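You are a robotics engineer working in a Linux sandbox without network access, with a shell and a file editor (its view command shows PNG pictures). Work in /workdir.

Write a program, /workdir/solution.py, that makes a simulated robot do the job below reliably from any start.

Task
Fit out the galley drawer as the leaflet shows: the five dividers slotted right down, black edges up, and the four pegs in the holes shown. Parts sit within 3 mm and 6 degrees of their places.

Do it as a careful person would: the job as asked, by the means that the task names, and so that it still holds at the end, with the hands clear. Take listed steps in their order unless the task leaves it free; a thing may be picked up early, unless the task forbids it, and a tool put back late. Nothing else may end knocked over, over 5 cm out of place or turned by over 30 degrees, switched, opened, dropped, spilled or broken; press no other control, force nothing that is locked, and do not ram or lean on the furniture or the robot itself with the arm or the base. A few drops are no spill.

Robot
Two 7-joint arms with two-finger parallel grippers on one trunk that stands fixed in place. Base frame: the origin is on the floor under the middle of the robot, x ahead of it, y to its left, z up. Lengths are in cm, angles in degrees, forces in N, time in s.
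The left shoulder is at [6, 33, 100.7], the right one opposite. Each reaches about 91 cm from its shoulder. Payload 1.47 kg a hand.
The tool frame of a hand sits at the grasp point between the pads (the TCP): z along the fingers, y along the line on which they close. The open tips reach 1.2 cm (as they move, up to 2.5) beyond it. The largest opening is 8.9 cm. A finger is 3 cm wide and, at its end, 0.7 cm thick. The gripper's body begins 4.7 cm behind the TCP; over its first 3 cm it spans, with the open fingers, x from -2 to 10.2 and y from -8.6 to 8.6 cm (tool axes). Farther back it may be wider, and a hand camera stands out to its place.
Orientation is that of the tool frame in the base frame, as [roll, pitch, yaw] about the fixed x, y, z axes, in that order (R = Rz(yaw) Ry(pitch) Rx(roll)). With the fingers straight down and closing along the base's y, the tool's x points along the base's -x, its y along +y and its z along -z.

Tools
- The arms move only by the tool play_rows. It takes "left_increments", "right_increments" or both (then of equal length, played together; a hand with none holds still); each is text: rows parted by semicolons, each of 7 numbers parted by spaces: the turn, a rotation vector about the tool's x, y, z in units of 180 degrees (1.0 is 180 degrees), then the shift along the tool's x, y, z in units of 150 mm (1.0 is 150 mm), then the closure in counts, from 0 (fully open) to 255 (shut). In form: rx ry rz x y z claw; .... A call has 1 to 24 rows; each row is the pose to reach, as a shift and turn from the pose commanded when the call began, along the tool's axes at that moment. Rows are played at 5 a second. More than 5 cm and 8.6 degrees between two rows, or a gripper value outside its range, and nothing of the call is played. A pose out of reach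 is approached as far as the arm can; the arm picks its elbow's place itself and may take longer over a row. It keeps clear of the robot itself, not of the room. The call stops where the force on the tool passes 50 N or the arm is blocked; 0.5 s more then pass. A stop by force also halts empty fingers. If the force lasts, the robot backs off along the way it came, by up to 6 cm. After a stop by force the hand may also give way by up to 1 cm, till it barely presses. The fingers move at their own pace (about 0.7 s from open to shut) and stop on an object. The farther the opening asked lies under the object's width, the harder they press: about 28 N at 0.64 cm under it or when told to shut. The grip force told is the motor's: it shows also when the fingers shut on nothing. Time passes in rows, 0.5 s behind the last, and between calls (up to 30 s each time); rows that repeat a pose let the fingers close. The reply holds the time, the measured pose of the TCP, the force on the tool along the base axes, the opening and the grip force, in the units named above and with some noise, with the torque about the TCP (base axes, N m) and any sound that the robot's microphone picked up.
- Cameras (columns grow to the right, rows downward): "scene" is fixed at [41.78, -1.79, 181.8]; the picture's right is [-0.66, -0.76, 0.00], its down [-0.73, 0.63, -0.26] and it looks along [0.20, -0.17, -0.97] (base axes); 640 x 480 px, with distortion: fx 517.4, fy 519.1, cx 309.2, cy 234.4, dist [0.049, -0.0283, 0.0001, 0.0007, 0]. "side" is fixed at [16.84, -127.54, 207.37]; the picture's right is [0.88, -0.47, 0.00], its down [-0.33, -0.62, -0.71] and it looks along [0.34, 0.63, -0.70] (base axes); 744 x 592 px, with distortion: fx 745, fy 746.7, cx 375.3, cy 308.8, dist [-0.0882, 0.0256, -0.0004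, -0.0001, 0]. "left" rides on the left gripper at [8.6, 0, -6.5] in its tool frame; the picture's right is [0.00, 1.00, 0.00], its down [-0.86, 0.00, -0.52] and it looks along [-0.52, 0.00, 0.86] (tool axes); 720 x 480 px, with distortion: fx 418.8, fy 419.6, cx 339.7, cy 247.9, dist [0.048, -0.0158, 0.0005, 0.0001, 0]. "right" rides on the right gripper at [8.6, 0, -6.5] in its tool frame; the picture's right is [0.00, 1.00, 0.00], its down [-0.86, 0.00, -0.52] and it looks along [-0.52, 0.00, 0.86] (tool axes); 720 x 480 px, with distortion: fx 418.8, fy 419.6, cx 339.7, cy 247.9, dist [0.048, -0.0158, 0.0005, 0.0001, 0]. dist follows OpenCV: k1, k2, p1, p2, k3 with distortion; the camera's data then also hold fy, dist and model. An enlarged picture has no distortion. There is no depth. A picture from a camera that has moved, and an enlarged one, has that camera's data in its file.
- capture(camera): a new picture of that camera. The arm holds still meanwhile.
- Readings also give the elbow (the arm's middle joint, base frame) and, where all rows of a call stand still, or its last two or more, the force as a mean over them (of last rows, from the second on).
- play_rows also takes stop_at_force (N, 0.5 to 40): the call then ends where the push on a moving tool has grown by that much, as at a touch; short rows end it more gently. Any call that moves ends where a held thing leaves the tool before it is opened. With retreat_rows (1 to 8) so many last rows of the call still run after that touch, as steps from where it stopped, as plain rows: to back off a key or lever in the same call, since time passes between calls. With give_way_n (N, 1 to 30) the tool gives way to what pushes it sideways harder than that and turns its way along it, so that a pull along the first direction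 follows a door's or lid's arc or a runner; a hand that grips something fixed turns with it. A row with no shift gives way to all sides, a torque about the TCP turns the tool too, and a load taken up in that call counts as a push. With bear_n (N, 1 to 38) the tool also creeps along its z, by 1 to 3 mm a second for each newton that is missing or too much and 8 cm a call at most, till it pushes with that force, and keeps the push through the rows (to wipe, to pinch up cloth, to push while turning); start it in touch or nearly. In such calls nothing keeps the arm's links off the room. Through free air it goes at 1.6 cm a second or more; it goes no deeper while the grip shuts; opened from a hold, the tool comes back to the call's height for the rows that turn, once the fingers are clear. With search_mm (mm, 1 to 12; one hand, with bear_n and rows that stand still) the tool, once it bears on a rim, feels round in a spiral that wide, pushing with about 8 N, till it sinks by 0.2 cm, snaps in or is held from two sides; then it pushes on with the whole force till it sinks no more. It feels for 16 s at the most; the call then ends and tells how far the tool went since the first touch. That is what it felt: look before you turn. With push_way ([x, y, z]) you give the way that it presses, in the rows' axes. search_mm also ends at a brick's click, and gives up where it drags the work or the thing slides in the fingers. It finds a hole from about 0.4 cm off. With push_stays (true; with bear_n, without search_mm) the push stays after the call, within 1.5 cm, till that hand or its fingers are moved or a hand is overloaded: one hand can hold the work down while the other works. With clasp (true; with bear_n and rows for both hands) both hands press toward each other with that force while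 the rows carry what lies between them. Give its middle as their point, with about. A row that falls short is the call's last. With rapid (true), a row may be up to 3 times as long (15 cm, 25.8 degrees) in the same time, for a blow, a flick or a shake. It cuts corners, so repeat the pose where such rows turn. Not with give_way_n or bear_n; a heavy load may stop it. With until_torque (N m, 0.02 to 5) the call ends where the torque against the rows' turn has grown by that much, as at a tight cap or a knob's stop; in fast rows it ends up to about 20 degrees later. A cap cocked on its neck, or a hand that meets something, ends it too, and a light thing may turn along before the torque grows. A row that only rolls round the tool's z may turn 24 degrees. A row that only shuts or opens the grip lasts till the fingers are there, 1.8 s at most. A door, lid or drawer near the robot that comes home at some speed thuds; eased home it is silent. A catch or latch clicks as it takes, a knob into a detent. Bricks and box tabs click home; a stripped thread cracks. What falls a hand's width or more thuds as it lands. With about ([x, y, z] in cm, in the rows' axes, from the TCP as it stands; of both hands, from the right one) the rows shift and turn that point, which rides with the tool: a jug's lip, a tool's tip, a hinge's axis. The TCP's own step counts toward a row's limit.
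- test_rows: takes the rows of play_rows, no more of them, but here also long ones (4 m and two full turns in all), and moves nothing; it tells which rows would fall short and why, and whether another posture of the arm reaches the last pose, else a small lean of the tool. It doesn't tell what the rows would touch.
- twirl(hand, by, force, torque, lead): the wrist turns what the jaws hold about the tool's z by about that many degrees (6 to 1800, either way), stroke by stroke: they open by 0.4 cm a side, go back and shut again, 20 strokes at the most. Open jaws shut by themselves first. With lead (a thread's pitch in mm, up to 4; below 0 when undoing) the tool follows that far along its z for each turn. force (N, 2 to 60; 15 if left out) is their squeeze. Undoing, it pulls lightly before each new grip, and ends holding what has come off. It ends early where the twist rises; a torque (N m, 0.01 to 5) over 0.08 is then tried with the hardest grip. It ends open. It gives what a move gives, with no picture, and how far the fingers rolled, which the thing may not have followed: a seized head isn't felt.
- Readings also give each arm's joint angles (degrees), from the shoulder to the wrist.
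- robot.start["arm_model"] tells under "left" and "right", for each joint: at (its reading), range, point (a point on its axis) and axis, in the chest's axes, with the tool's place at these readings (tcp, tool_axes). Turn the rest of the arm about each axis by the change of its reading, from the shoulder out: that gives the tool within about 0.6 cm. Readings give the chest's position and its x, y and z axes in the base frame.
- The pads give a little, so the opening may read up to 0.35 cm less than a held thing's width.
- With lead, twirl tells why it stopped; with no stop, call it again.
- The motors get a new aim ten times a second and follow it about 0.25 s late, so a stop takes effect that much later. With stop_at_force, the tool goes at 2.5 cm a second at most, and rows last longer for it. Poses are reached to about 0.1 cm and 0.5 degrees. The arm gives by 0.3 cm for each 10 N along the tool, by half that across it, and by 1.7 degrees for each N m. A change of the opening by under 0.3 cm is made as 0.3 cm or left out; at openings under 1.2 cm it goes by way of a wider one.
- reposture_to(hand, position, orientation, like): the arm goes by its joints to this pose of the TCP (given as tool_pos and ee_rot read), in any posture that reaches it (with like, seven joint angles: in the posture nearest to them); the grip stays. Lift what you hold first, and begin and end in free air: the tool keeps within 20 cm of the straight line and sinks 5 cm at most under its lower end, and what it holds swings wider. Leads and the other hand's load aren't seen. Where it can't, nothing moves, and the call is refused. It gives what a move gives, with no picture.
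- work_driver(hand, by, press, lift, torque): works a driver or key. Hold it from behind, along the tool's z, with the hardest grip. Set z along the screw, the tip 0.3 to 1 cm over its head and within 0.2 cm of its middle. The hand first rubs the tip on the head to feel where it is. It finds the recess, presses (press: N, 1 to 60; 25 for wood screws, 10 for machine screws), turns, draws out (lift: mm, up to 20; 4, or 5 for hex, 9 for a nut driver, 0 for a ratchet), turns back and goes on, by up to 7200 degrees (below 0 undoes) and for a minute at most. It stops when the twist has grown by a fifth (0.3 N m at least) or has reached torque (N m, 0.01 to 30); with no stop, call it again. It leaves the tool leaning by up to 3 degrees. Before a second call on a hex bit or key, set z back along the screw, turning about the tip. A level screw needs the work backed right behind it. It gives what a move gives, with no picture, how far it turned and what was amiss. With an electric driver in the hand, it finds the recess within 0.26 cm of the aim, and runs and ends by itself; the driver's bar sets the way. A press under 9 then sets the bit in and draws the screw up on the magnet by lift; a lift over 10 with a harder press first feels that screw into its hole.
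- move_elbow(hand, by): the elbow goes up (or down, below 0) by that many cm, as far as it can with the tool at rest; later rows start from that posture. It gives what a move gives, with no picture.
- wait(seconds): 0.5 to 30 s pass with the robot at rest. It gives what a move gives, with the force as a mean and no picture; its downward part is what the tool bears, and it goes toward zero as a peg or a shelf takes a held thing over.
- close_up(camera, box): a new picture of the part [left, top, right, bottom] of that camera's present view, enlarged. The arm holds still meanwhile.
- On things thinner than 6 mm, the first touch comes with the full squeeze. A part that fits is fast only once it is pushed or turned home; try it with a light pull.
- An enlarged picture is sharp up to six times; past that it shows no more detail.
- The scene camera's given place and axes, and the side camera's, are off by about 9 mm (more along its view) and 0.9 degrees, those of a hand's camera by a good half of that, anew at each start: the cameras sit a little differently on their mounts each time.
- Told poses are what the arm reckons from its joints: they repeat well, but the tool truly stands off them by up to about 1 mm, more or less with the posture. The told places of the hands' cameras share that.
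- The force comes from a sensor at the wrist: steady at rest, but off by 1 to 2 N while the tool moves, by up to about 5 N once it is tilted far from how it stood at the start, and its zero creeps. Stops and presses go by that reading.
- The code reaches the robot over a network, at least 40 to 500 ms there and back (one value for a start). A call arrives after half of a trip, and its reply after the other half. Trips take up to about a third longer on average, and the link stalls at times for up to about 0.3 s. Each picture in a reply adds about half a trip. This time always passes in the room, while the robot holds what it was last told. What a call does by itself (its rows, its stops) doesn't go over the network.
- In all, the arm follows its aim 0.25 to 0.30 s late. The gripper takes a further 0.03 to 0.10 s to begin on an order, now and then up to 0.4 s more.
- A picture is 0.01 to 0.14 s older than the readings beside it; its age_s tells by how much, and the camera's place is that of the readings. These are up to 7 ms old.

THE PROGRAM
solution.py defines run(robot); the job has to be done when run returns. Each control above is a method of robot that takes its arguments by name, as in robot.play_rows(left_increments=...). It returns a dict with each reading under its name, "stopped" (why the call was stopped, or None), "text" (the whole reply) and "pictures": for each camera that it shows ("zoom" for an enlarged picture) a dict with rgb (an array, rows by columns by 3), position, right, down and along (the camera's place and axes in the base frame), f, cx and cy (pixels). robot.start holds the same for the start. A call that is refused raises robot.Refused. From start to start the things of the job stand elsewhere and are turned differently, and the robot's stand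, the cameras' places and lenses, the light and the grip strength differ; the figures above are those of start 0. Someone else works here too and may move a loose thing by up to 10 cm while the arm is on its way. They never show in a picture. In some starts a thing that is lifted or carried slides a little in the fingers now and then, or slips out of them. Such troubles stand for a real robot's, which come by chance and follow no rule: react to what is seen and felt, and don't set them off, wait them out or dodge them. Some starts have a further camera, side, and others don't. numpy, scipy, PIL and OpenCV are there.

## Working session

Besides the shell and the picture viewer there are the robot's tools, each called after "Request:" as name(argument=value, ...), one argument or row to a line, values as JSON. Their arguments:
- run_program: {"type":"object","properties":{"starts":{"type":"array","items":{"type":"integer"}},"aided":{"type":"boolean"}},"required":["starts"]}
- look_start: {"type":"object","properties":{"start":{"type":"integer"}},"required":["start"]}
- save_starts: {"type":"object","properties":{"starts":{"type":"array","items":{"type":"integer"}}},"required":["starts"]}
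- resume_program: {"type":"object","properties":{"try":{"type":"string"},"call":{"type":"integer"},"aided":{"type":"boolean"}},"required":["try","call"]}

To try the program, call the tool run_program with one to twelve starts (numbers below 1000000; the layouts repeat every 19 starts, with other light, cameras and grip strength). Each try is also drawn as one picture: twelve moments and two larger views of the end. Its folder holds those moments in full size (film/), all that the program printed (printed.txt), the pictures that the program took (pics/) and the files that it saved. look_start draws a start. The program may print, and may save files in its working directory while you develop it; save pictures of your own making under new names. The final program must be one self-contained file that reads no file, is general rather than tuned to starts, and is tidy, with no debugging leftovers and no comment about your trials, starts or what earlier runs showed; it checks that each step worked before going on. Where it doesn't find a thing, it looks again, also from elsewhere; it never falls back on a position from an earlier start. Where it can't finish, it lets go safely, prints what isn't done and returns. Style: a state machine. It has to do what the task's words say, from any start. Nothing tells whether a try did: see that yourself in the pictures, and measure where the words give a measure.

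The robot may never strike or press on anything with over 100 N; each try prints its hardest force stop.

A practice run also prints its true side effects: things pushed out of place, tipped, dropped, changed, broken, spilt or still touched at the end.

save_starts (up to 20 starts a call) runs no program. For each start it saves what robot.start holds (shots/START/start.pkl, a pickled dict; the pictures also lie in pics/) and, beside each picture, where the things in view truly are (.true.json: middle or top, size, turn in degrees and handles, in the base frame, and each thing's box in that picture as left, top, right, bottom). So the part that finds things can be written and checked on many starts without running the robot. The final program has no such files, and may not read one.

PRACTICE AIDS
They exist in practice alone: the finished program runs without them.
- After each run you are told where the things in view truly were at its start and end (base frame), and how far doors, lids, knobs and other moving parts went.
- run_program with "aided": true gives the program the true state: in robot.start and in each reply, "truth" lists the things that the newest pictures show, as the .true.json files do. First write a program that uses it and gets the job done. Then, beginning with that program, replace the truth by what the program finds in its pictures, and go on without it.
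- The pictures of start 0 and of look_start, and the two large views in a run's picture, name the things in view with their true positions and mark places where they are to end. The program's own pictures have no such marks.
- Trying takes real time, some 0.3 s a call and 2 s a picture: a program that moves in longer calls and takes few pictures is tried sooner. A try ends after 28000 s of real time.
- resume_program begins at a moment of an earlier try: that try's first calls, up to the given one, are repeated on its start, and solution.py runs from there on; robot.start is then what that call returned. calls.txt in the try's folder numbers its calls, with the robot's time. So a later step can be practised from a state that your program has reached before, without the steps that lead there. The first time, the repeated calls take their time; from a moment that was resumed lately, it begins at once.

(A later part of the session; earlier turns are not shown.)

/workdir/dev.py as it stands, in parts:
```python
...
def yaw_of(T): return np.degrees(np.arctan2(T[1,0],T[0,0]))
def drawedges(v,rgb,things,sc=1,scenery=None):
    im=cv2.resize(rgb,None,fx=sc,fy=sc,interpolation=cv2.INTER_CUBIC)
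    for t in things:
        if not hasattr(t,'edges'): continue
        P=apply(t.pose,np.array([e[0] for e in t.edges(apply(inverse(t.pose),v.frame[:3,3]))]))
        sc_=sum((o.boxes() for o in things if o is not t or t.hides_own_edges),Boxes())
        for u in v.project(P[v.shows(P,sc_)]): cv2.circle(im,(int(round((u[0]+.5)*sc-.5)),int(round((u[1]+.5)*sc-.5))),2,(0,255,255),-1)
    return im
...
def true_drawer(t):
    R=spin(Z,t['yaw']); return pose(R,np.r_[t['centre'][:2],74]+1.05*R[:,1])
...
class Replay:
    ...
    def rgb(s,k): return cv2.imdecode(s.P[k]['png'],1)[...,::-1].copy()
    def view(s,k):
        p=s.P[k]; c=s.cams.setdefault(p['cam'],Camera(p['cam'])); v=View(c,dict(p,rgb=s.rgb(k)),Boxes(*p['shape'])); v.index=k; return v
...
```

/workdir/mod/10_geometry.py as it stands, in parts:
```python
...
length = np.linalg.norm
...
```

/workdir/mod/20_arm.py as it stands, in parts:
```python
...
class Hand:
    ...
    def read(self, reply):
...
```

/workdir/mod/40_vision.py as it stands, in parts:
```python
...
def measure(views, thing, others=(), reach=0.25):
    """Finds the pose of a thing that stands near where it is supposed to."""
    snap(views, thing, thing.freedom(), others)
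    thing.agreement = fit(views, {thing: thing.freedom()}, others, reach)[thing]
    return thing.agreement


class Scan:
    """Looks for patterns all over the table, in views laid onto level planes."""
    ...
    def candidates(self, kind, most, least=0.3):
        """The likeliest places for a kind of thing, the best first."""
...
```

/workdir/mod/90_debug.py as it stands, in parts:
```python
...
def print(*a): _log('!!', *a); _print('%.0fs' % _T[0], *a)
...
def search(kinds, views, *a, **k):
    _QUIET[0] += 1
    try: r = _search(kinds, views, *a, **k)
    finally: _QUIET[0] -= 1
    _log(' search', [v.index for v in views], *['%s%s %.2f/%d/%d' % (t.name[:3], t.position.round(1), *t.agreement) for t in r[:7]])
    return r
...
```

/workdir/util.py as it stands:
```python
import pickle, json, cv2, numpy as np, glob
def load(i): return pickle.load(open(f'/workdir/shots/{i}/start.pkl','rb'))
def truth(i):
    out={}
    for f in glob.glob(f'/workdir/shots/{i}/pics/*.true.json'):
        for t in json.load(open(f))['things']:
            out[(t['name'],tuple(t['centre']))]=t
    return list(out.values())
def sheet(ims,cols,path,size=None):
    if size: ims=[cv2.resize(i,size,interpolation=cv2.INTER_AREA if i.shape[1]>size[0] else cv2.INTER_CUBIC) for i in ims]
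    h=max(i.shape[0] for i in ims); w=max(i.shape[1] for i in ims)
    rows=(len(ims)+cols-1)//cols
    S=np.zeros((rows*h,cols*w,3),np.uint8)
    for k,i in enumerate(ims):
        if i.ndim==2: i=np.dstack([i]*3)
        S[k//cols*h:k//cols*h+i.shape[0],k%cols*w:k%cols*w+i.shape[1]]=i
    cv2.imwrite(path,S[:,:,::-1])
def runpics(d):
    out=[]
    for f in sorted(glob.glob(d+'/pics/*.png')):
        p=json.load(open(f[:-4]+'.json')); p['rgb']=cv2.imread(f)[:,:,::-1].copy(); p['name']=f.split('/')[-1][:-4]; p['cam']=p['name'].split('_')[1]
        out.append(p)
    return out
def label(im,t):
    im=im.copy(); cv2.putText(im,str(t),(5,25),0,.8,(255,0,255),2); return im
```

View /workdir/tmp/a.png

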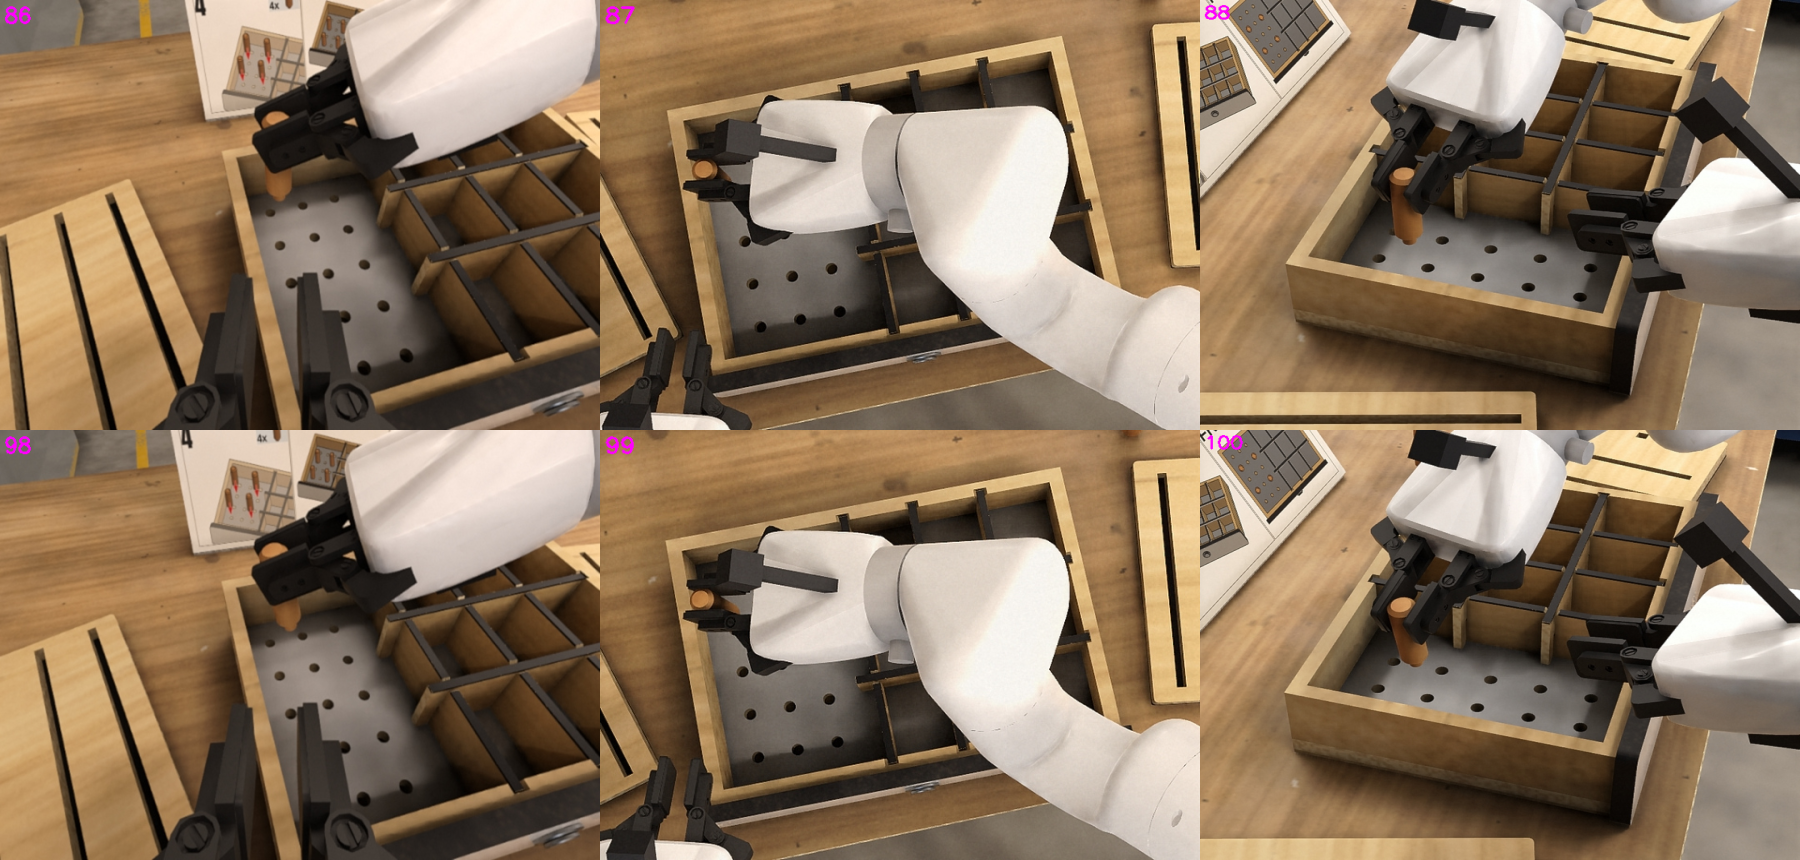

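```bash
cd /workdir && cat > tmp/a1.py <<'EOF'
exec(open('/workdir/dev.py').read())
R=Replay(10,7); ims=[]
v=R.view(3); t=Scan([v],74).candidates(Drawer,6)[0]
ims.append(drawedges(v,R.rgb(3),[t],2)); b=t.pose
measure([v],t,(),1.2); print(v.slip,t.position); ims.append(drawedges(v,R.rgb(3),[t],2))
sheet(ims,2,'tmp/a.png',(800,600))
EOF
python tmp/a1.py
```

```text
[-0.16 -1.77  0.44 -2.76  0.28 -0.24] [69.91  5.99 74.  ]
```

View /workdir/tmp/a.png

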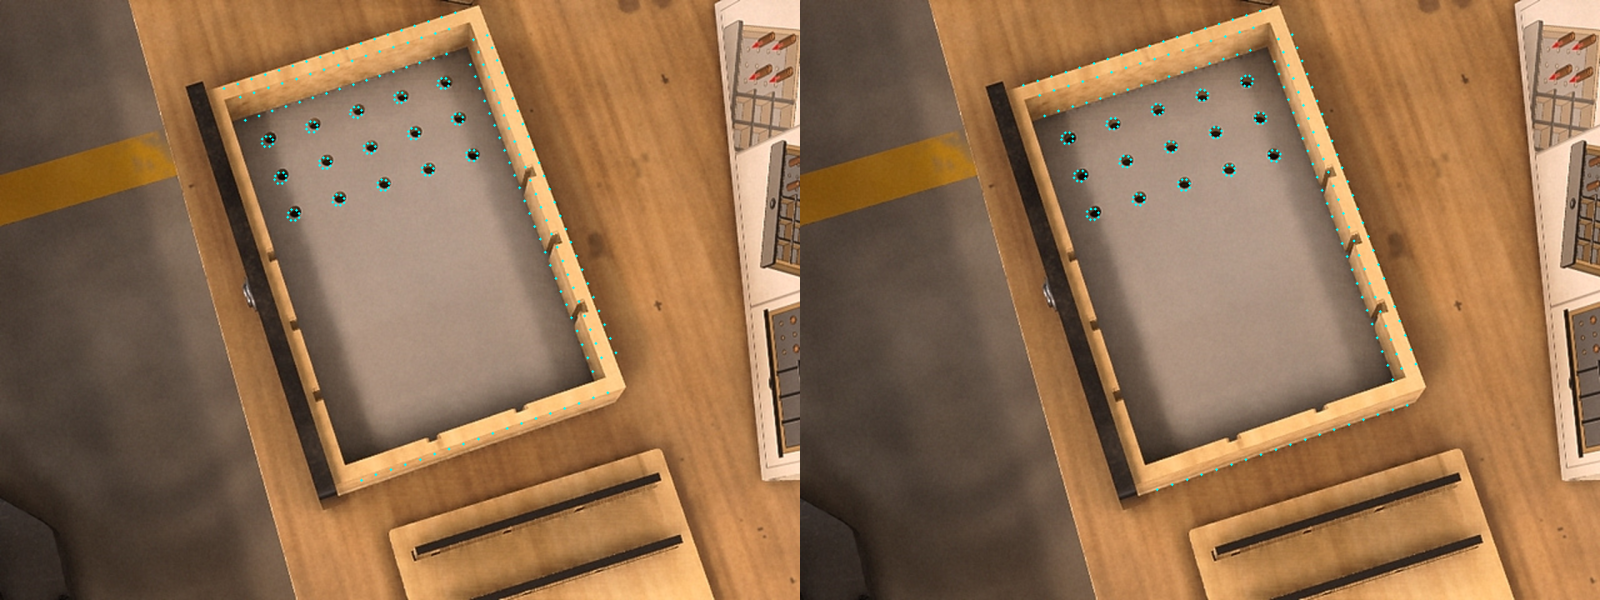

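```bash
cd /workdir && cat > tmp/a1.py <<'EOF'
exec(open('/workdir/dev.py').read())
res={r:[] for r in (.25,.45,.7,1.2)}; lres={r:[] for r in res}
for run,st in [(10,s) for s in (0,2,3,4,5,6,7,8,9,10,12)]+[(9,1),(9,16)]:
    R=Replay(run,st); ks=[k for k,*_ in R.F[0]['views']]; D=true_drawer([t for t in truth(st) if t['name']=='galley drawer'][0])
    for k in [2]+ks[:-2]:
        v=R.view(k); c=Scan([v],74).candidates(Drawer,6); first=[n for n,t in enumerate(c) if length(t.position-D[:3,3])<5 and abs((yaw_of(t.pose)-yaw_of(D)+180)%360-180)<8]
        if not first or first[0]: print(st,k,v.camera.name,'rank',first)
        t=c[0]; b=t.pose
        for r in res:
            t.pose=b; v.slip=np.zeros(6); a=measure([v],t,(),r); res[r].append(a.share)
            if a.share<.8 and r<.5: print(st,k,v.camera.name,r,a)
for r in res: print(r,np.sort(res[r])[:8],np.mean(res[r]))
EOF
python tmp/a1.py
```

```text
0 7 left 0.25 Agreement(share=np.float64(0.4525993883792049), count=np.int64(148), views=np.int64(0))
2 10 right 0.25 Agreement(share=np.float64(0.2530487804878049), count=np.int64(83), views=np.int64(0))
2 10 right 0.45 Agreement(share=np.float64(0.2553191489361702), count=np.int64(84), views=np.int64(0))
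2 13 right 0.25 Agreement(share=np.float64(0.15901060070671377), count=np.int64(45), views=np.int64(0))
2 14 right 0.25 Agreement(share=np.float64(0.16606498194945848), count=np.int64(46), views=np.int64(0))
2 14 right 0.45 Agreement(share=np.float64(0.33454545454545453), count=np.int64(92), views=np.int64(0))
3 11 right 0.25 Agreement(share=np.float64(0.57421875), count=np.int64(147), views=np.int64(1))
3 11 right 0.45 Agreement(share=np.float64(0.5603112840466926), count=np.int64(144), views=np.int64(1))
3 12 right 0.25 Agreement(share=np.float64(0.3072100313479624), count=np.int64(98), views=np.int64(0))
4 10 right 0.25 Agreement(share=np.float64(0.21981424148606812), count=np.int64(71), views=np.int64(0))
4 10 right 0.45 Agreement(share=np.float64(0.5061349693251533), count=np.int64(165), views=np.int64(1))
4 12 right 0.25 Agreement(share=np.float64(0.7950310559006211), count=np.int64(256), views=np.int64(1))
4 14 right 0.25 Agreement(share=np.float64(0.32014388489208634), count=np.int64(89), views=np.int64(0))
5 4 side 0.25 Agreement(share=np.float64(0.5), count=np.int64(110), views=np.int64(0))
5 4 side 0.45 Agreement(share=np.float64(0.5), count=np.int64(110), views=np.int64(0))
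5 7 left 0.25 Agreement(share=np.float64(0.4984423676012461), count=np.int64(160), views=np.int64(0))
5 9 left 0.25 Agreement(share=np.float64(0.4652777777777778), count=np.int64(134), views=np.int64(0))
7 8 left 0.25 Agreement(share=np.float64(0.396078431372549), count=np.int64(101), views=np.int64(0))
10 9 left 0.25 Agreement(share=np.float64(0.17737003058103976), count=np.int64(58), views=np.int64(0))
12 9 left 0.25 Agreement(share=np.float64(0.7796610169491526), count=np.int64(230), views=np.int64(1))
0.25 [0.16 0.17 0.18 0.22 0.25 0.31 0.32 0.4 ] 0.8877581131147994
0.45 [0.26 0.33 0.5  0.51 0.56 0.83 0.85 0.85] 0.9216974948144762
0.7 [0.28 0.5  0.58 0.83 0.85 0.85 0.86 0.86] 0.9285423711705556
1.2 [0.5  0.54 0.58 0.67 0.85 0.85 0.86 0.87] 0.9297642790001299
```

```bash
cd /workdir && cat > tmp/slides.py <<'EOF'
import re,sys,glob,numpy as np
for f in sorted(glob.glob('/workdir/runs/%s_start*/log.txt'%sys.argv[1])):
    n=0
    for l in open(f):
        m=re.search(r'drawe.*\] (cross|comb|peg) +([\d.]+)/(\d+)/\d d=\[(.*)\]',l)
        n+='STATE pick' in l
        if m:
            d=np.array(m[4].split(),float)
            if np.linalg.norm(d[:3])>.35 or np.linalg.norm(d[3:])>2 or float(m[2])<.65: print(f[14:26],l.split()[0],m[1],m[2],m[3],d)
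        if 'left the tool' in l or 'SOUND' in l: print(f[14:26],l[:120].strip())
    print(f[14:26],'picks',n)
EOF
python tmp/slides.py 0[01][09] | grep -v "picks 0"; grep -h "slide.*False" -B1 -A1 runs/010_start{2,10}/log.txt | sed 's/  */ /g' | cut -c1-130 | grep -v STOP| head -20
```

```text
009_start1/l 531.7 peg 0.75 77 [ 0.05 -0.06 -0.14  1.79 -1.84 -0.01]
009_start1/l 583.5 peg 0.60 50 [ 0.   -0.   -0.01  0.63  0.21 -0.  ]
009_start1/l 587.5    STOP play_rows stopped in row 9 (right hand): the held thing left the tool; the commanded pose is now the meas
009_start1/l picks 8
009_start16/ 428.6 peg 0.55 82 [-0.04  0.01  0.15  0.94  0.5   0.02]
009_start16/ 435.2 peg 0.52 65 [-0.   -0.05  0.02 -0.34 -0.12  0.  ]
009_start16/ 447.4 peg 0.53 76 [-0.01  0.    0.05  1.35  0.2   0.02]
009_start16/ 458.6 peg 0.56 80 [-0.01  0.02  0.06  1.43  0.2   0.02]
009_start16/ 508.2 peg 0.63 89 [-0.02 -0.03  0.03  1.13 -0.75 -0.  ]
009_start16/ 519.7 peg 0.63 83 [-0.05 -0.02  0.05  0.64 -0.49 -0.  ]
009_start16/ picks 8
010_start0/l picks 1
010_start10/ picks 2
010_start2/l 499.9 peg 0.57 60 [ 0.01 -0.02 -0.02  0.88 -0.95  0.  ]
010_start2/l picks 9
010_start9/l picks 6
 455.9 slide right False to [69.91 22. 80.93] err [0.01 0. 1.08] rot 0.58 F [0.2 2.4 0.7] w 2.0 slack 3.3
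```

```bash
cd /workdir && wc -l mod/*.py && cat mod/10_geometry.py mod/20_arm.py
```

```text
  152 mod/10_geometry.py
  224 mod/20_arm.py
  246 mod/30_things.py
  341 mod/40_vision.py
  351 mod/50_planner.py
  476 mod/60_job.py
   71 mod/90_debug.py
 1861 total
"""Fit out the galley drawer: three cross dividers, two comb dividers, then four pegs.

Things are found by scanning pictures for their patterns, and measured by fitting their edges.
The drawer serves to calibrate the cameras. A planner chooses hands and grasps, with a handover
where no single grasp serves both ends. The job itself is the state machine in class Job.

Lengths are in cm, angles in degrees, forces in N. Poses are 4 x 4 matrices in the base frame.
"""
from collections import namedtuple
from functools import cache
from itertools import islice, product

import cv2
import numpy as np
from scipy.ndimage import gaussian_filter1d, map_coordinates
from scipy.spatial.transform import Rotation

HANDS = ("left", "right")
OTHER = {"left": "right", "right": "left"}
SIDE = {"left": 1, "right": -1}
X, Y, Z = np.eye(3)
inverse = np.linalg.inv
length = np.linalg.norm


class Setback(Exception):
    """A step did not work; the state machine looks again and tries anew."""


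# ------------------------------------------------------------------------------------ geometry

def unit(v):
    return v / np.maximum(length(v, axis=-1, keepdims=True), 1e-12)


def dot(a, b):
    return (a * b).sum(-1)


def times(matrix, v):
    return (matrix @ np.asarray(v)[..., None])[..., 0]


def transposed(matrix):
    return np.swapaxes(matrix, -1, -2)


def spin(axis, angle):
    """Rotation matrices about unit axes; axes and angles broadcast."""
    angle = np.radians(angle)[..., None, None]
    skew = np.cross(np.eye(3), np.asarray(axis, float)[..., None, :])
    return np.eye(3) + np.sin(angle) * skew + (1 - np.cos(angle)) * (skew @ skew)


def angle_about(axis, a, b):
    """The turn about `axis` that brings a towards b."""
    return np.degrees(np.arctan2(dot(axis, np.cross(a, b)),
                                 dot(a, b) - dot(a, axis) * dot(b, axis)))


def angle_between(a, b):
    return np.degrees(np.arccos(np.clip(dot(unit(a), unit(b)), -1, 1)))


def pose(rotation=np.eye(3), position=(0, 0, 0)):
    rotation, position = np.asarray(rotation, float), np.asarray(position, float)
    result = np.zeros(np.broadcast_shapes(rotation.shape[:-2], position.shape[:-1]) + (4, 4))
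    result[..., :3, :3], result[..., :3, 3], result[..., 3, 3] = rotation, position, 1
    return result


def apply(frame, points):
    """Points of a frame in that frame's parent; for a stack of frames, one set for each."""
    origin = frame[:, None, :3, 3] if frame.ndim > 2 else frame[:3, 3]
    return np.asarray(points, float) @ transposed(frame[..., :3, :3]) + origin


def shifted(frame, by):
    return pose(position=by) @ frame


def twist(x):
    """The pose for a shift (x[:3]) and a rotation vector (x[3:]), or a stack of them."""
    return pose(spin(unit(x[..., 3:]), length(x[..., 3:], axis=-1)), x[..., :3])


def untwist(frame):
    return np.r_[frame[:3, 3], Rotation.from_matrix(frame[:3, :3]).as_rotvec(degrees=True)]


def frame_along(axis, beside=Z):
    """Axes whose z is `axis` and whose x is as near to `beside` as can be."""
    z = unit(np.asarray(axis, float))
    y = unit(np.cross(z, beside + np.array([1e-4, 0, 2e-4])))
    return np.stack([np.cross(y, z), y, z], -1)


class Boxes:
    """A set of oriented boxes: the shape of a thing, of a hand or of all that is in the way."""

    def __init__(self, frames=np.zeros((0, 4, 4)), halves=np.zeros((0, 3))):
        self.frames, self.halves = frames, halves

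    @classmethod
    def spanning(cls, *spans):
        """Boxes from (x0, x1, y0, y1, z0, z1)."""
        spans = np.array(spans, float).reshape(-1, 3, 2)
        return cls(pose(position=spans.mean(2)), abs(spans[..., 1] - spans[..., 0]) / 2)

    def __add__(self, other):
        return Boxes(np.concatenate([self.frames, other.frames]),
                     np.concatenate([self.halves, other.halves]))

    def at(self, frame):
        return Boxes(frame @ self.frames, self.halves)

    def corners(self):
        local = np.array(list(product((-1, 1), repeat=3))) * self.halves[:, None]
        return local @ transposed(self.frames[:, :3, :3]) + self.frames[:, None, :3, 3]

    def gaps(self, others, poses=np.eye(4)[None], enough=3.0):
        """For each pose of these boxes their least gap to `others`, counted up to `enough`."""
        least = np.full(len(poses), enough)
        into = inverse(others.frames)
        for first in range(0, len(poses), 500):
            frames = poses[first:first + 500, None] @ self.frames
            middles = np.tensordot(frames[..., 3], into[:, :3], (2, 2))
            apart = length(np.maximum(abs(middles) - others.halves, 0), axis=-1)
            p, i, j = np.nonzero(apart < length(self.halves, axis=1)[:, None] + enough)
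            mine = transposed((into[j] @ frames[p, i])[:, :3, :3])
            crossed = np.cross(mine[:, :, None], np.eye(3)).reshape(-1, 9, 3)
            axes = np.concatenate([mine, np.broadcast_to(np.eye(3), mine.shape), unit(crossed)], 1)
            split = (abs(times(axes, middles[p, i, j])) - times(abs(axes), others.halves[j])
                     - times(abs(axes @ transposed(mine)), self.halves[i]))
            split[length(axes, axis=2) < 0.5] = -np.inf
            np.minimum.at(least, first + p, split.max(1))
        return least

    def gap(self, others, enough=3.0):
        return self.gaps(others, enough=enough)[0]

    def hide(self, eye, points, shrink=0.04):
        """Which of the points lie behind a box as seen from `eye`."""
        into = inverse(self.frames)
        start = points @ transposed(into[:, :3, :3]) + into[:, None, :3, 3]
        way = times(into, np.r_[eye, 1])[:, None, :3] - start + 1e-9
        halves = self.halves[:, None] - shrink
        a, b = (-halves - start) / way, (halves - start) / way
        enter, leave = np.minimum(a, b).max(2), np.maximum(a, b).min(2)
        return ((enter < leave) & (leave > 0) & (leave < 1)).any(0)


# ---------------------------------------------------------------------------------------- robot

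FULL_OPENING = 8.88
CAMERA_MOUNT = pose(spin(Z, 90) @ spin(X, -31.15), (8.63, 0, -6.46))


def tip_depth(opening):
    """How far the fingertips reach beyond the TCP."""
    return 5.5 * np.sqrt(1 - ((opening / 2 - 0.9) / 5.5) ** 2) - 2.99


def hand_shape(width, play=0.0):
    """The gripper, its camera and the flange in the tool frame, as it opens by `play`."""
    tip, back = tip_depth(width), tip_depth(width + play)
    inner, outer = width / 2, (width + play) / 2
    spans = [(-2.2, 2.2, -4.6, 4.6, -7.7, -5.3), (-3.8, 3.8, -5.2, 5.2, -16, -7.7),
             (6.2, 10.4, -2, 2, -10.5, -4.7), (3, 8, -1, 1, -16, -9),
             (-4.4, 4.4, -5.5, 5.5, -28, -16)]
    for s in (-1, 1):
        spans += [(-1.5, 1.5, s * inner, s * (outer + 0.8), back - 1.5, tip),
                  (-1.5, 1.5, s * inner, s * (outer + 1.5), back - 3.4, tip - 1.5),
                  (-1.6, 1.6, s * inner, s * (outer + 3.2), back - 7, tip - 3.4),
                  (-1.6, 1.6, s * inner, s * max(6.4, outer + 4.2), -9.5, tip - 7)]
    return Boxes.spanning(*spans)


def tool_axes(heading, tilt, roll=0):
    """Fingers leaning by `tilt` from straight down towards `heading`; with no roll, camera on top."""
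    return spin(Z, heading) @ spin(Y, -np.asarray(tilt)) @ spin(X, 180) @ spin(Z, roll)


class Arm:
    """Kinematics of one arm, as screws about its joint axes at zero angles."""

    EASY = np.array([20, 10, 0, 110, 0, 60, 20.0])
    STRAIN = 1 / np.array([90, 120, 70, np.inf, 90, 90, 130])

    def __init__(self, start, hand):
        model = start["arm_model"][hand]
        frame = pose(np.array(start["chest axes"]).T, start["chest position"])
        self.range = np.array(model["range"])
        self.axes, self.points = [], []
        for angle, point, axis in zip(model["at"], model["point"], model["axis"]):
            point, axis = apply(frame, point), unit(frame[:3, :3] @ axis)
            self.axes.append(axis)
            self.points.append(point)
            back = spin(axis, -angle)
            frame = pose(back, point - back @ point) @ frame
        axes = Rotation.from_matrix(np.array(model["tool_axes"]).T).as_matrix()
        self.home = frame @ pose(axes, model["tcp"])
        self.shoulder, self.elbow, self.wrist = (self.points[i] for i in (0, 3, 4))
        self.span = length(self.elbow - self.shoulder) + length(self.wrist - self.elbow)
        self.wrist_in_tool = apply(inverse(self.home), self.wrist)

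    def links(self, joints):
        frames = [np.eye(4)]
        for axis, point, angle in zip(self.axes, self.points, np.asarray(joints, float).T):
            turn = spin(axis, angle)
            frames.append(frames[-1] @ pose(turn, point - turn @ point))
        return frames[1:]

    def tool(self, joints):
        return self.links(joints)[-1] @ self.home

    def shape(self, joints):
        """Upper arm, forearm and wrist."""
        links = self.links(joints)
        elbow, wrist = apply(links[2], self.elbow), apply(links[4], self.wrist)
        flange = apply(links[6] @ self.home, self.wrist_in_tool * Z)
        shape = Boxes()
        for a, b, link, half in ((self.shoulder, elbow, 3, (9, 7, 6)),
                                 (elbow, wrist, 5, (9, 6.5, 5)), (wrist, flange, 5, (6, 5, 4.5))):
            frame = pose(frame_along(b - a, links[link][:3, :3] @ self.axes[link]), (a + b) / 2)
            shape += Boxes(frame[None], np.array([half + length(b - a) / 2 * Z]))
        return shape

    def slack(self, tools):
        """How far the arm could still stretch at these tool poses; below 0 is out of reach."""
        axis = tools[..., :3, 2]
        way = self.shoulder - tools[..., :3, 3] - self.wrist_in_tool[2] * axis
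        across = length(np.cross(way, axis), axis=-1) - length(self.wrist_in_tool[:2])
        return self.span - np.hypot(dot(way, axis), across)

    def postures(self, tool, near=None):
        """Joint angles that reach a tool pose, by a sweep of the last joint; the easiest first."""
        axes, shoulder, elbow = self.axes, self.shoulder, self.elbow
        motion = tool @ inverse(self.home)
        q7 = np.arange(-170, 171.0, 2)
        undo = spin(axes[6], -q7)
        wrist = apply(motion, self.points[6] + undo @ (self.wrist - self.points[6])) - shoulder
        upper, fore = shoulder - elbow, self.wrist - elbow
        bend = (dot(upper, upper) + dot(fore, fore) - dot(wrist, wrist)) / (
            2 * length(upper) * length(fore))
        q7, undo, wrist, bend = (v[abs(bend) < 1] for v in (q7, undo, wrist, bend))
        link6 = motion[:3, :3] @ undo
        q4 = (angle_about(axes[3], fore, upper) - np.degrees(np.arccos(bend))) % 360
        turn4 = spin(axes[3], q4)
        bent, line = turn4 @ fore - upper, unit(wrist)
        aim = spin(unit(np.cross(bent, line)), angle_between(bent, line))
        axis5, axis6 = aim @ turn4 @ axes[4], link6 @ axes[5]
        along = dot(axis5, line) * dot(axis6, line)
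        a, b = dot(axis5, axis6) - along, dot(np.cross(line, axis5), axis6)
        cosine = -along / np.maximum(np.hypot(a, b), 1e-9)
        found = []
        for swing, lift in product((1, -1), repeat=2):
            swivel = np.arctan2(b, a) + swing * np.arccos(np.clip(cosine, -1, 1))
            link3 = spin(line, np.degrees(swivel)) @ aim
            rest = transposed(link3 @ turn4) @ link6
            q5 = angle_about(axes[4], axes[5], rest @ axes[5])
            q6 = -angle_about(axes[5], axes[4], transposed(rest) @ axes[4])
            q2 = lift * angle_between(link3 @ axes[2], axes[2])
            turn2 = spin(axes[1], q2)
            q1 = angle_about(axes[0], turn2 @ axes[2], link3 @ axes[2])
            rest = transposed(spin(axes[0], q1) @ turn2) @ link3
            q3 = angle_about(axes[2], axes[1], rest @ axes[1])
            found.append(np.stack([q1, q2, q3, q4, q5, q6, q7], 1)[abs(cosine) < 1])
        found = np.concatenate(found)
        room = np.minimum(found - self.range[:, 0], self.range[:, 1] - found)
        cost = (((found - self.EASY) * self.STRAIN) ** 2).sum(1) + np.exp(-room / 8).sum(1) * 3
        if near is not None:
            cost += (((found - near) / 120) ** 2).sum(1)
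        order = np.argsort(cost)
        return found[order[room[order].min(1) > 6]]


class Hand:
    """An arm with its gripper, as last read, and the part that it holds."""

    def __init__(self, name, start):
        self.name, self.arm = name, Arm(start, name)
        self.claw = 0
        self.part = self.hold = None
        self.read(start)

    def read(self, reply):
        angles, position, joints, self.opening, force = (
            reply[f"{self.name}_{key}"]
            for key in ("ee_rot", "tool_pos", "joint angles", "grip_width", "ft_force"))
        self.tool = pose(Rotation.from_euler("xyz", angles, degrees=True).as_matrix(), position)
        self.joints, self.force = np.array(joints), np.array(force)
        if self.part:
            self.part.pose = self.tool @ self.hold

    def take(self, part):
        """Notes where in the fingers the part is."""
        self.part, self.hold = part, inverse(self.tool) @ part.pose

    def boxes(self):
        return self.arm.shape(self.joints) + hand_shape(self.opening).at(self.tool)


class Rig:
    """The robot's controls."""

    def __init__(self, robot):
        self.robot = robot
        self.hands = {name: Hand(name, robot.start) for name in HANDS}
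        self.cameras = {name: Camera(name) for name in {*robot.start["pictures"], *HANDS}}
        self.fixed = {name: View(self.cameras[name], picture, Boxes())
                      for name, picture in sorted(robot.start["pictures"].items())
                      if name not in HANDS}

    def command(self, control, **arguments):
        reply = getattr(self.robot, control)(**arguments)
        for hand in self.hands.values():
            hand.read(reply)
        return reply

    def settle(self):
        self.command("wait", seconds=0.5)

    def look(self, camera, points=None):
        """A new view; with `points` a fixed camera's picture is enlarged around them."""
        shape = sum((hand.boxes() for hand in self.hands.values()), Boxes())
        if points is None:
            picture = self.robot.capture(camera=camera)["pictures"][camera]
        else:
            whole = self.fixed[camera]
            pixels = whole.project(points)
            low = np.clip(pixels.min(0) - 15, 0, whole.size - 100)
            high = np.clip(pixels.max(0) + 15, low + 100, whole.size)
            box = [int(value) for value in (*low, *high)]
            picture = self.robot.close_up(camera=camera, box=box)["pictures"]["zoom"]
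        return View(self.cameras[camera], picture, shape)

    def play(self, hand, steps, **options):
        """Plays twists from the present pose as rows; tells whether all were played."""
        text = ";".join(" ".join(f"{value:.6f}" for value in np.r_[step[3:] / 180, step[:3] / 15])
                        + f" {hand.claw}" for step in steps)
        return not self.command("play_rows", **{f"{hand.name}_increments": text}, **options)["stopped"]

    def grip(self, hand, opening):
        hand.claw = int(round(255 * (1 - np.clip(opening / FULL_OPENING, 0, 1))))
        self.play(hand, [np.zeros(6)])

    def slide(self, hand, goal, step=1.5, touch=None):
        """Moves straight to a pose, `step` cm a row; tells whether nothing stopped it."""
        way = untwist(inverse(hand.tool) @ goal)
        if length(way[3:]) < 0.2:
            way[3:] = 0
        count = int(max(length(way[:3]) / step, length(way[3:]) / (3 * step))) + 1
        poses = [twist(way * k / count) for k in range(count + 1)]
        options = {"stop_at_force": touch} if touch else {}
        return all(self.play(hand, [untwist(inverse(poses[k]) @ p) for p in poses[k + 1:k + 25]],
                             **options) for k in range(0, count, 24))

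    def feel_down(self, hand, force):
        """Presses down, and feels round for the opening if the part stands on its rim."""
        self.play(hand, [np.zeros(6)] * 3, bear_n=force, search_mm=4,
                  push_way=(-hand.tool[2, :3]).tolist())

    def repose(self, hand, joints):
        """Moves by the joints; tells whether the arm got there."""
        tool = hand.arm.tool(joints)
        angles = Rotation.from_matrix(tool[:3, :3]).as_euler("xyz", degrees=True)
        try:
            self.command("reposture_to", hand=hand.name, position=tool[:3, 3].tolist(),
                         orientation=angles.tolist(), like=joints.tolist())
        except self.robot.Refused:
            return False
        miss = untwist(inverse(tool) @ hand.tool)
        return length(miss[:3]) < 1 and length(miss[3:]) < 3
```

```bash
cd /workdir && cat mod/30_things.py
```

```text
# --------------------------------------------------------------------------------------- things

# Edge samples in a thing's frame. `rise` points to the side on which `channel` is higher.
Edges = namedtuple("Edges", "point along rise channel")
# A way to rest on the table: the pose over a spot of it, the tolerances of that pose, and the
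# marks (x, y, z, cue, weight) by which a scan knows it, tried at these turns about the vertical.
Stance = namedtuple("Stance", "rest play marks turns")
FLAT_PLAY = (1.5, 1.5, 0.001, 0.001, 0.001, 5)


def line(a, b, rise, channel, spacing=0.8):
    a, b = np.array(a, float), np.array(b, float)
    count = max(3, round(length(b - a) / spacing))
    return [(a + (b - a) * (k + 0.5) / count, unit(b - a), rise, channel) for k in range(count)]


def ring(count):
    return spin(Z, np.arange(count) * 360 / count) @ X


def outline(span, eye, channel):
    """The silhouette of a box whose surroundings are higher in `channel`."""
    bounds, samples = np.reshape(span, (3, 2)), []
    for (i, j), (m, n) in product(((0, 1), (1, 2), (2, 0)), product((0, 1), repeat=2)):
        normals = np.eye(3)[[i, j]] * [[2 * m - 1], [2 * n - 1]]
        ends = bounds.T.copy()
        ends[:, i], ends[:, j] = bounds[i, m], bounds[j, n]
        middle, reach = ends.mean(0), (ends[1] - ends[0]) / 2
        if np.prod(normals @ (eye - middle)) < 0 and length(reach) > 0.2:
            reach *= 1 - 0.08 / length(reach)
            samples += line(middle - reach, middle + reach, normals.sum(0), channel)
    return samples


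def marks(xs, ys, zs, cue, weight):
    """A grid of marks that share `weight`."""
    grid = list(product(xs, ys, zs))
    return [(*point, cue, weight / len(grid)) for point in grid]


class Thing:
    name = "thing"
    shape = Boxes()
    stances = ()
    alike = pose()[None]
    hides_own_edges = False

    def __init__(self, frame, play=None):
        self.pose, self.play = frame, play or self.stances[0].play
        self.agreement = None

    @property
    def position(self):
        return self.pose[:3, 3]

    def boxes(self):
        return self.shape.at(self.pose)

    def screens(self, things):
        """The boxes that may hide its edges."""
        return joined({*things, self} - (set() if self.hides_own_edges else {self}))

    def freedom(self, play=None):
        """How it may stand off its supposed pose: a level pivot, and tolerances of a twist there."""
        along = self.pose[:3, 0 if abs(self.pose[2, 0]) < 0.7 else 2]
        return pose(spin(Z, angle_about(Z, X, along)), self.position), np.array(play or self.play)


def joined(things):
    return sum((thing.boxes() for thing in things), Boxes())


class Drawer(Thing):
    """Origin on the table under the box; x towards the divider end, y towards the back."""

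    name = "drawer"
    hides_own_edges = True
    INNER, OUTER, FLOOR, RIM = (16, 10.8), (17.2, 12), 1.6, 6.8
    HOLES = tuple(product((-13.5, -10, -6.5), (-8, -4, 0, 4, 8)))
    CROSS_GROOVES, COMB_GROOVES = (-2, 4, 10), (-3.6, 3.6)
    shape = Boxes.spanning((-17.2, 17.2, -12, 12, 0, FLOOR), (-17.2, 17.2, 10.8, 12, 0, RIM),
                           (-17.2, 17.2, -12, -10.8, 0, RIM), (16, 17.2, -12, 12, 0, RIM),
                           (-17.2, -16, -12, 12, 0, RIM), (-18, 18, -13.5, -12, 0, 7.8),
                           (-2, 2, -14.2, -13.5, 2, 6))
    stances = [Stance(pose(), FLAT_PLAY,
                      marks((-13.5, -10, -6.5), (-8, -4, 0, 4, 8), [FLOOR], "dark", 0.5)
                      + marks(range(-15, 16, 5), [-12.75], [7.8], "dark", 0.2)
                      + marks((-14.8, -4, 5, 14.5), (-9.4, 2, 9.4), [FLOOR], "pale", 0.4)
                      + marks(range(-15, 16, 6), (-11.4, 11.4), [RIM], "pale", -0.3)
                      + marks((-16.6, 16.6), (-8, 0, 8), [RIM], "pale", -0.2),
                      np.arange(0, 360, 2.5))]

    def edges(self, eye):
        (a, b), (outer_a, outer_b), floor, rim = self.INNER, self.OUTER, self.FLOOR, self.RIM
        samples = [((*hole, floor) + 0.5 * way, np.cross(Z, way), way, "blue")
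                   for hole in self.HOLES for way in ring(8)]
        samples += line((1 - a, outer_b, rim), (a - 1, outer_b, rim), -Y, "red", 1.2)
        for s in (-1, 1):
            samples += line((1 - a, s * b, floor), (a - 1, s * b, floor), s * Y + Z, "warm", 1.2)
            samples += line((s * a, 1 - b, floor), (s * a, b - 1, floor), s * X + Z, "warm", 1.2)
            if s * eye[1] < b - 2:
                samples += line((1 - a, s * b, rim), (a - 1, s * b, rim), s * Y, "red", 1.2)
            if s * eye[0] < a - 2:
                samples += line((s * a, 1 - b, rim), (s * a, b - 1, rim), s * X, "red", 1.2)
            samples += line((s * outer_a, -b, rim), (s * outer_a, b, rim), -s * X, "red", 1.2)
        return samples


class Leaflet(Thing):
    """Origin on the table under the middle of its lower edge; x away from the reader."""

    name = "leaflet"
    HALF_WIDTH, HEIGHT = 21, 29.7
    SHEET = pose(spin(Y, 30))
    shape = (Boxes.spanning((-0.3, 1, -21.3, 21.3, 0, 30)).at(SHEET)
             + Boxes.spanning((0, 16, -21.3, 21.3, 0, 1)))
    stances = [Stance(pose(), FLAT_PLAY, marks([0.3], range(-18, 19, 6), [0.6], "pale", 0.4)
                      + marks([-1.2], range(-18, 19, 6), [0.6], "pale", -0.4)
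                      + [mark for up in (3, 8, 13) for y, weight in ((20.3, 0.2), (22.2, -0.2))
                         for mark in marks([up * 0.577], (-y, y), [up], "pale", weight)],
                      range(0, 360, 3))]

    def edges(self, eye):
        foot, head = (apply(self.SHEET, up * Z) for up in (0, self.HEIGHT))
        side = self.HALF_WIDTH * Y
        return (line(foot - side, foot + side, -head, "warm", 1.5)
                + line(foot + side, head + side, Y, "warm", 1.5)
                + line(foot - side, head - side, -Y, "warm", 1.5))


class Board(Thing):
    """A rack in which dividers stand; only something to keep clear of."""

    name = "parts board"
    THICKNESS = 1.8

    def __init__(self, frame, half_length, half_width):
        super().__init__(frame, FLAT_PLAY)
        self.shape = Boxes.spanning((-half_length, half_length, -half_width, half_width,
                                     0, self.THICKNESS))


class Part(Thing):
    """A thing to be fitted; origin in its middle, z up as it sits in the drawer."""

    def __init__(self, frame, play=None):
        super().__init__(frame, play)
        self.seat = None


def divider_stances(strips, half_length):
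    xs = [x for a, b in strips for x in np.linspace(a + 0.4, b - 0.4, round((b - a) / 1.4))]
    gaps = [(b + c) / 2 for (_, b), (c, _) in zip(strips, strips[1:])]
    pattern = (marks(xs, [0], [5.4], "dark", 1)
               + marks((-half_length - 1, half_length + 1), [0], [5.4], "dark", -0.2)
               + marks(xs[::2], (-1.2, 1.2), [5.4], "dark", -0.3))
    if gaps:
        pattern += marks(gaps, [0], [5.4], "dark", -0.15)
    return [Stance(pose(position=2.9 * Z), (1.5, 0.4, 0.05, 0.5, 0.1, 2), pattern, range(0, 180, 2))]


class Divider(Part):
    """x along its length, z towards the black edge."""

    THICKNESS = 0.6
    ENTRY = 5.2
    STRIPS = ()

    def edges(self, eye):
        return [sample for a, b in self.STRIPS
                for sample in outline((a, b, -0.32, 0.32, 2.38, 2.51), eye, "red")]


class Cross(Divider):
    name = "cross divider"
    HALF_LENGTH = 11.25
    STRIPS = ((-11.25, -4.17), (-3.03, 3.03), (4.17, 11.25))
    shape = Boxes.spanning((-11.25, 11.25, -0.3, 0.3, -2.5, 2.5))
    stances = divider_stances(STRIPS, HALF_LENGTH)
    alike = pose(spin(Z, [0, 180]))


class Comb(Divider):
    """The end at +x goes into the drawer's end wall."""

    name = "comb divider"
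    HALF_LENGTH = 10
    STRIPS = ((-10, 10),)
    NOTCHES = (-8.38, -2.38, 3.62)
    shape = Boxes.spanning((-10, 10, -0.3, 0.3, -2.5, 2.5))
    stances = divider_stances(STRIPS, HALF_LENGTH)


class Peg(Part):
    """The pin is at -z."""

    name = "peg"
    ENTRY = 1.0
    THICKNESS = 2.0
    shape = Boxes.spanning((-1, 1, -1, 1, -2.5, 3.5), (-0.5, 0.5, -0.5, 0.5, -3.5, -2.5))
    alike = pose(spin(Z, np.arange(0, 360, 15)))
    stances = [Stance(pose(position=4.1 * Z), (0.8, 0.8, 0.6, 0.5, 0.5, 0.1),
                      marks([0], [0], (2, 3.5, 5, 6.6), "orange", 1), [0]),
               Stance(pose(spin(Y, 90), Z), (1, 0.6, 0.03, 0.1, 0.3, 10),
                      marks(range(-2, 4), (-0.4, 0.4), [1], "orange", 1), range(0, 360, 10))]
    # Rims of the turned profile: radius, height, slope of the surface normal above and below.
    RIMS = ((0.73, 3.5, 90, 45), (1, 3.23, 45, 0), (1, -2.5, 0, -90), (0.5, -3.38, 0, -45),
            (0.38, -3.5, -45, -90))

    def edges(self, eye):
        samples, heading, away = [], angle_about(Z, X, eye), max(length(eye[:2]), 1e-6)
        for radius, low, high in ((1, -2.3, 3.1), (0.5, -3.35, -2.55)):
            for s in (-1, 1) if away > 1.5 else ():
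                out = spin(Z, heading + s * np.degrees(np.arccos(radius / away))) @ X
                samples += line(radius * out + low * Z, radius * out + high * Z, -out, "rust", 0.3)
        for (radius, z, *slopes), out in product(self.RIMS, ring(24)):
            point = radius * out + z * Z
            normals = [out * np.cos(s) + Z * np.sin(s) for s in np.radians(slopes)]
            if np.prod(normals @ (eye - point)) < 0:
                samples.append((point, np.cross(Z, out), -np.sum(normals, 0), "rust"))
        return [sample for sample in samples if not self.under_shoulder(sample[0], eye)]

    @staticmethod
    def under_shoulder(point, eye):
        """Whether the body covers a point of the pin, or lies behind it."""
        if point[2] > -2.52:
            return False
        return length((point + (eye - point) * (-2.5 - point[2]) / (eye[2] - point[2]))[:2]) < 1.1


class Seat:
    """A place in the drawer for a kind of part; `frame` is the part's pose in the drawer's."""

    def __init__(self, kind, x, y):
        self.kind = kind
        self.frame = pose(spin(Z, 90 * (kind is Cross)), (x, y, Drawer.FLOOR + 2.5))

    def __str__(self):
        return "{} at ({:g}, {:g}) in the drawer".format(self.kind.name, *self.frame[:2, 3])


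def divider_seats():
    return ([Seat(Cross, x, 0) for x in reversed(Drawer.CROSS_GROOVES)]
            + [Seat(Comb, 6.38, y) for y in reversed(Drawer.COMB_GROOVES)])
```

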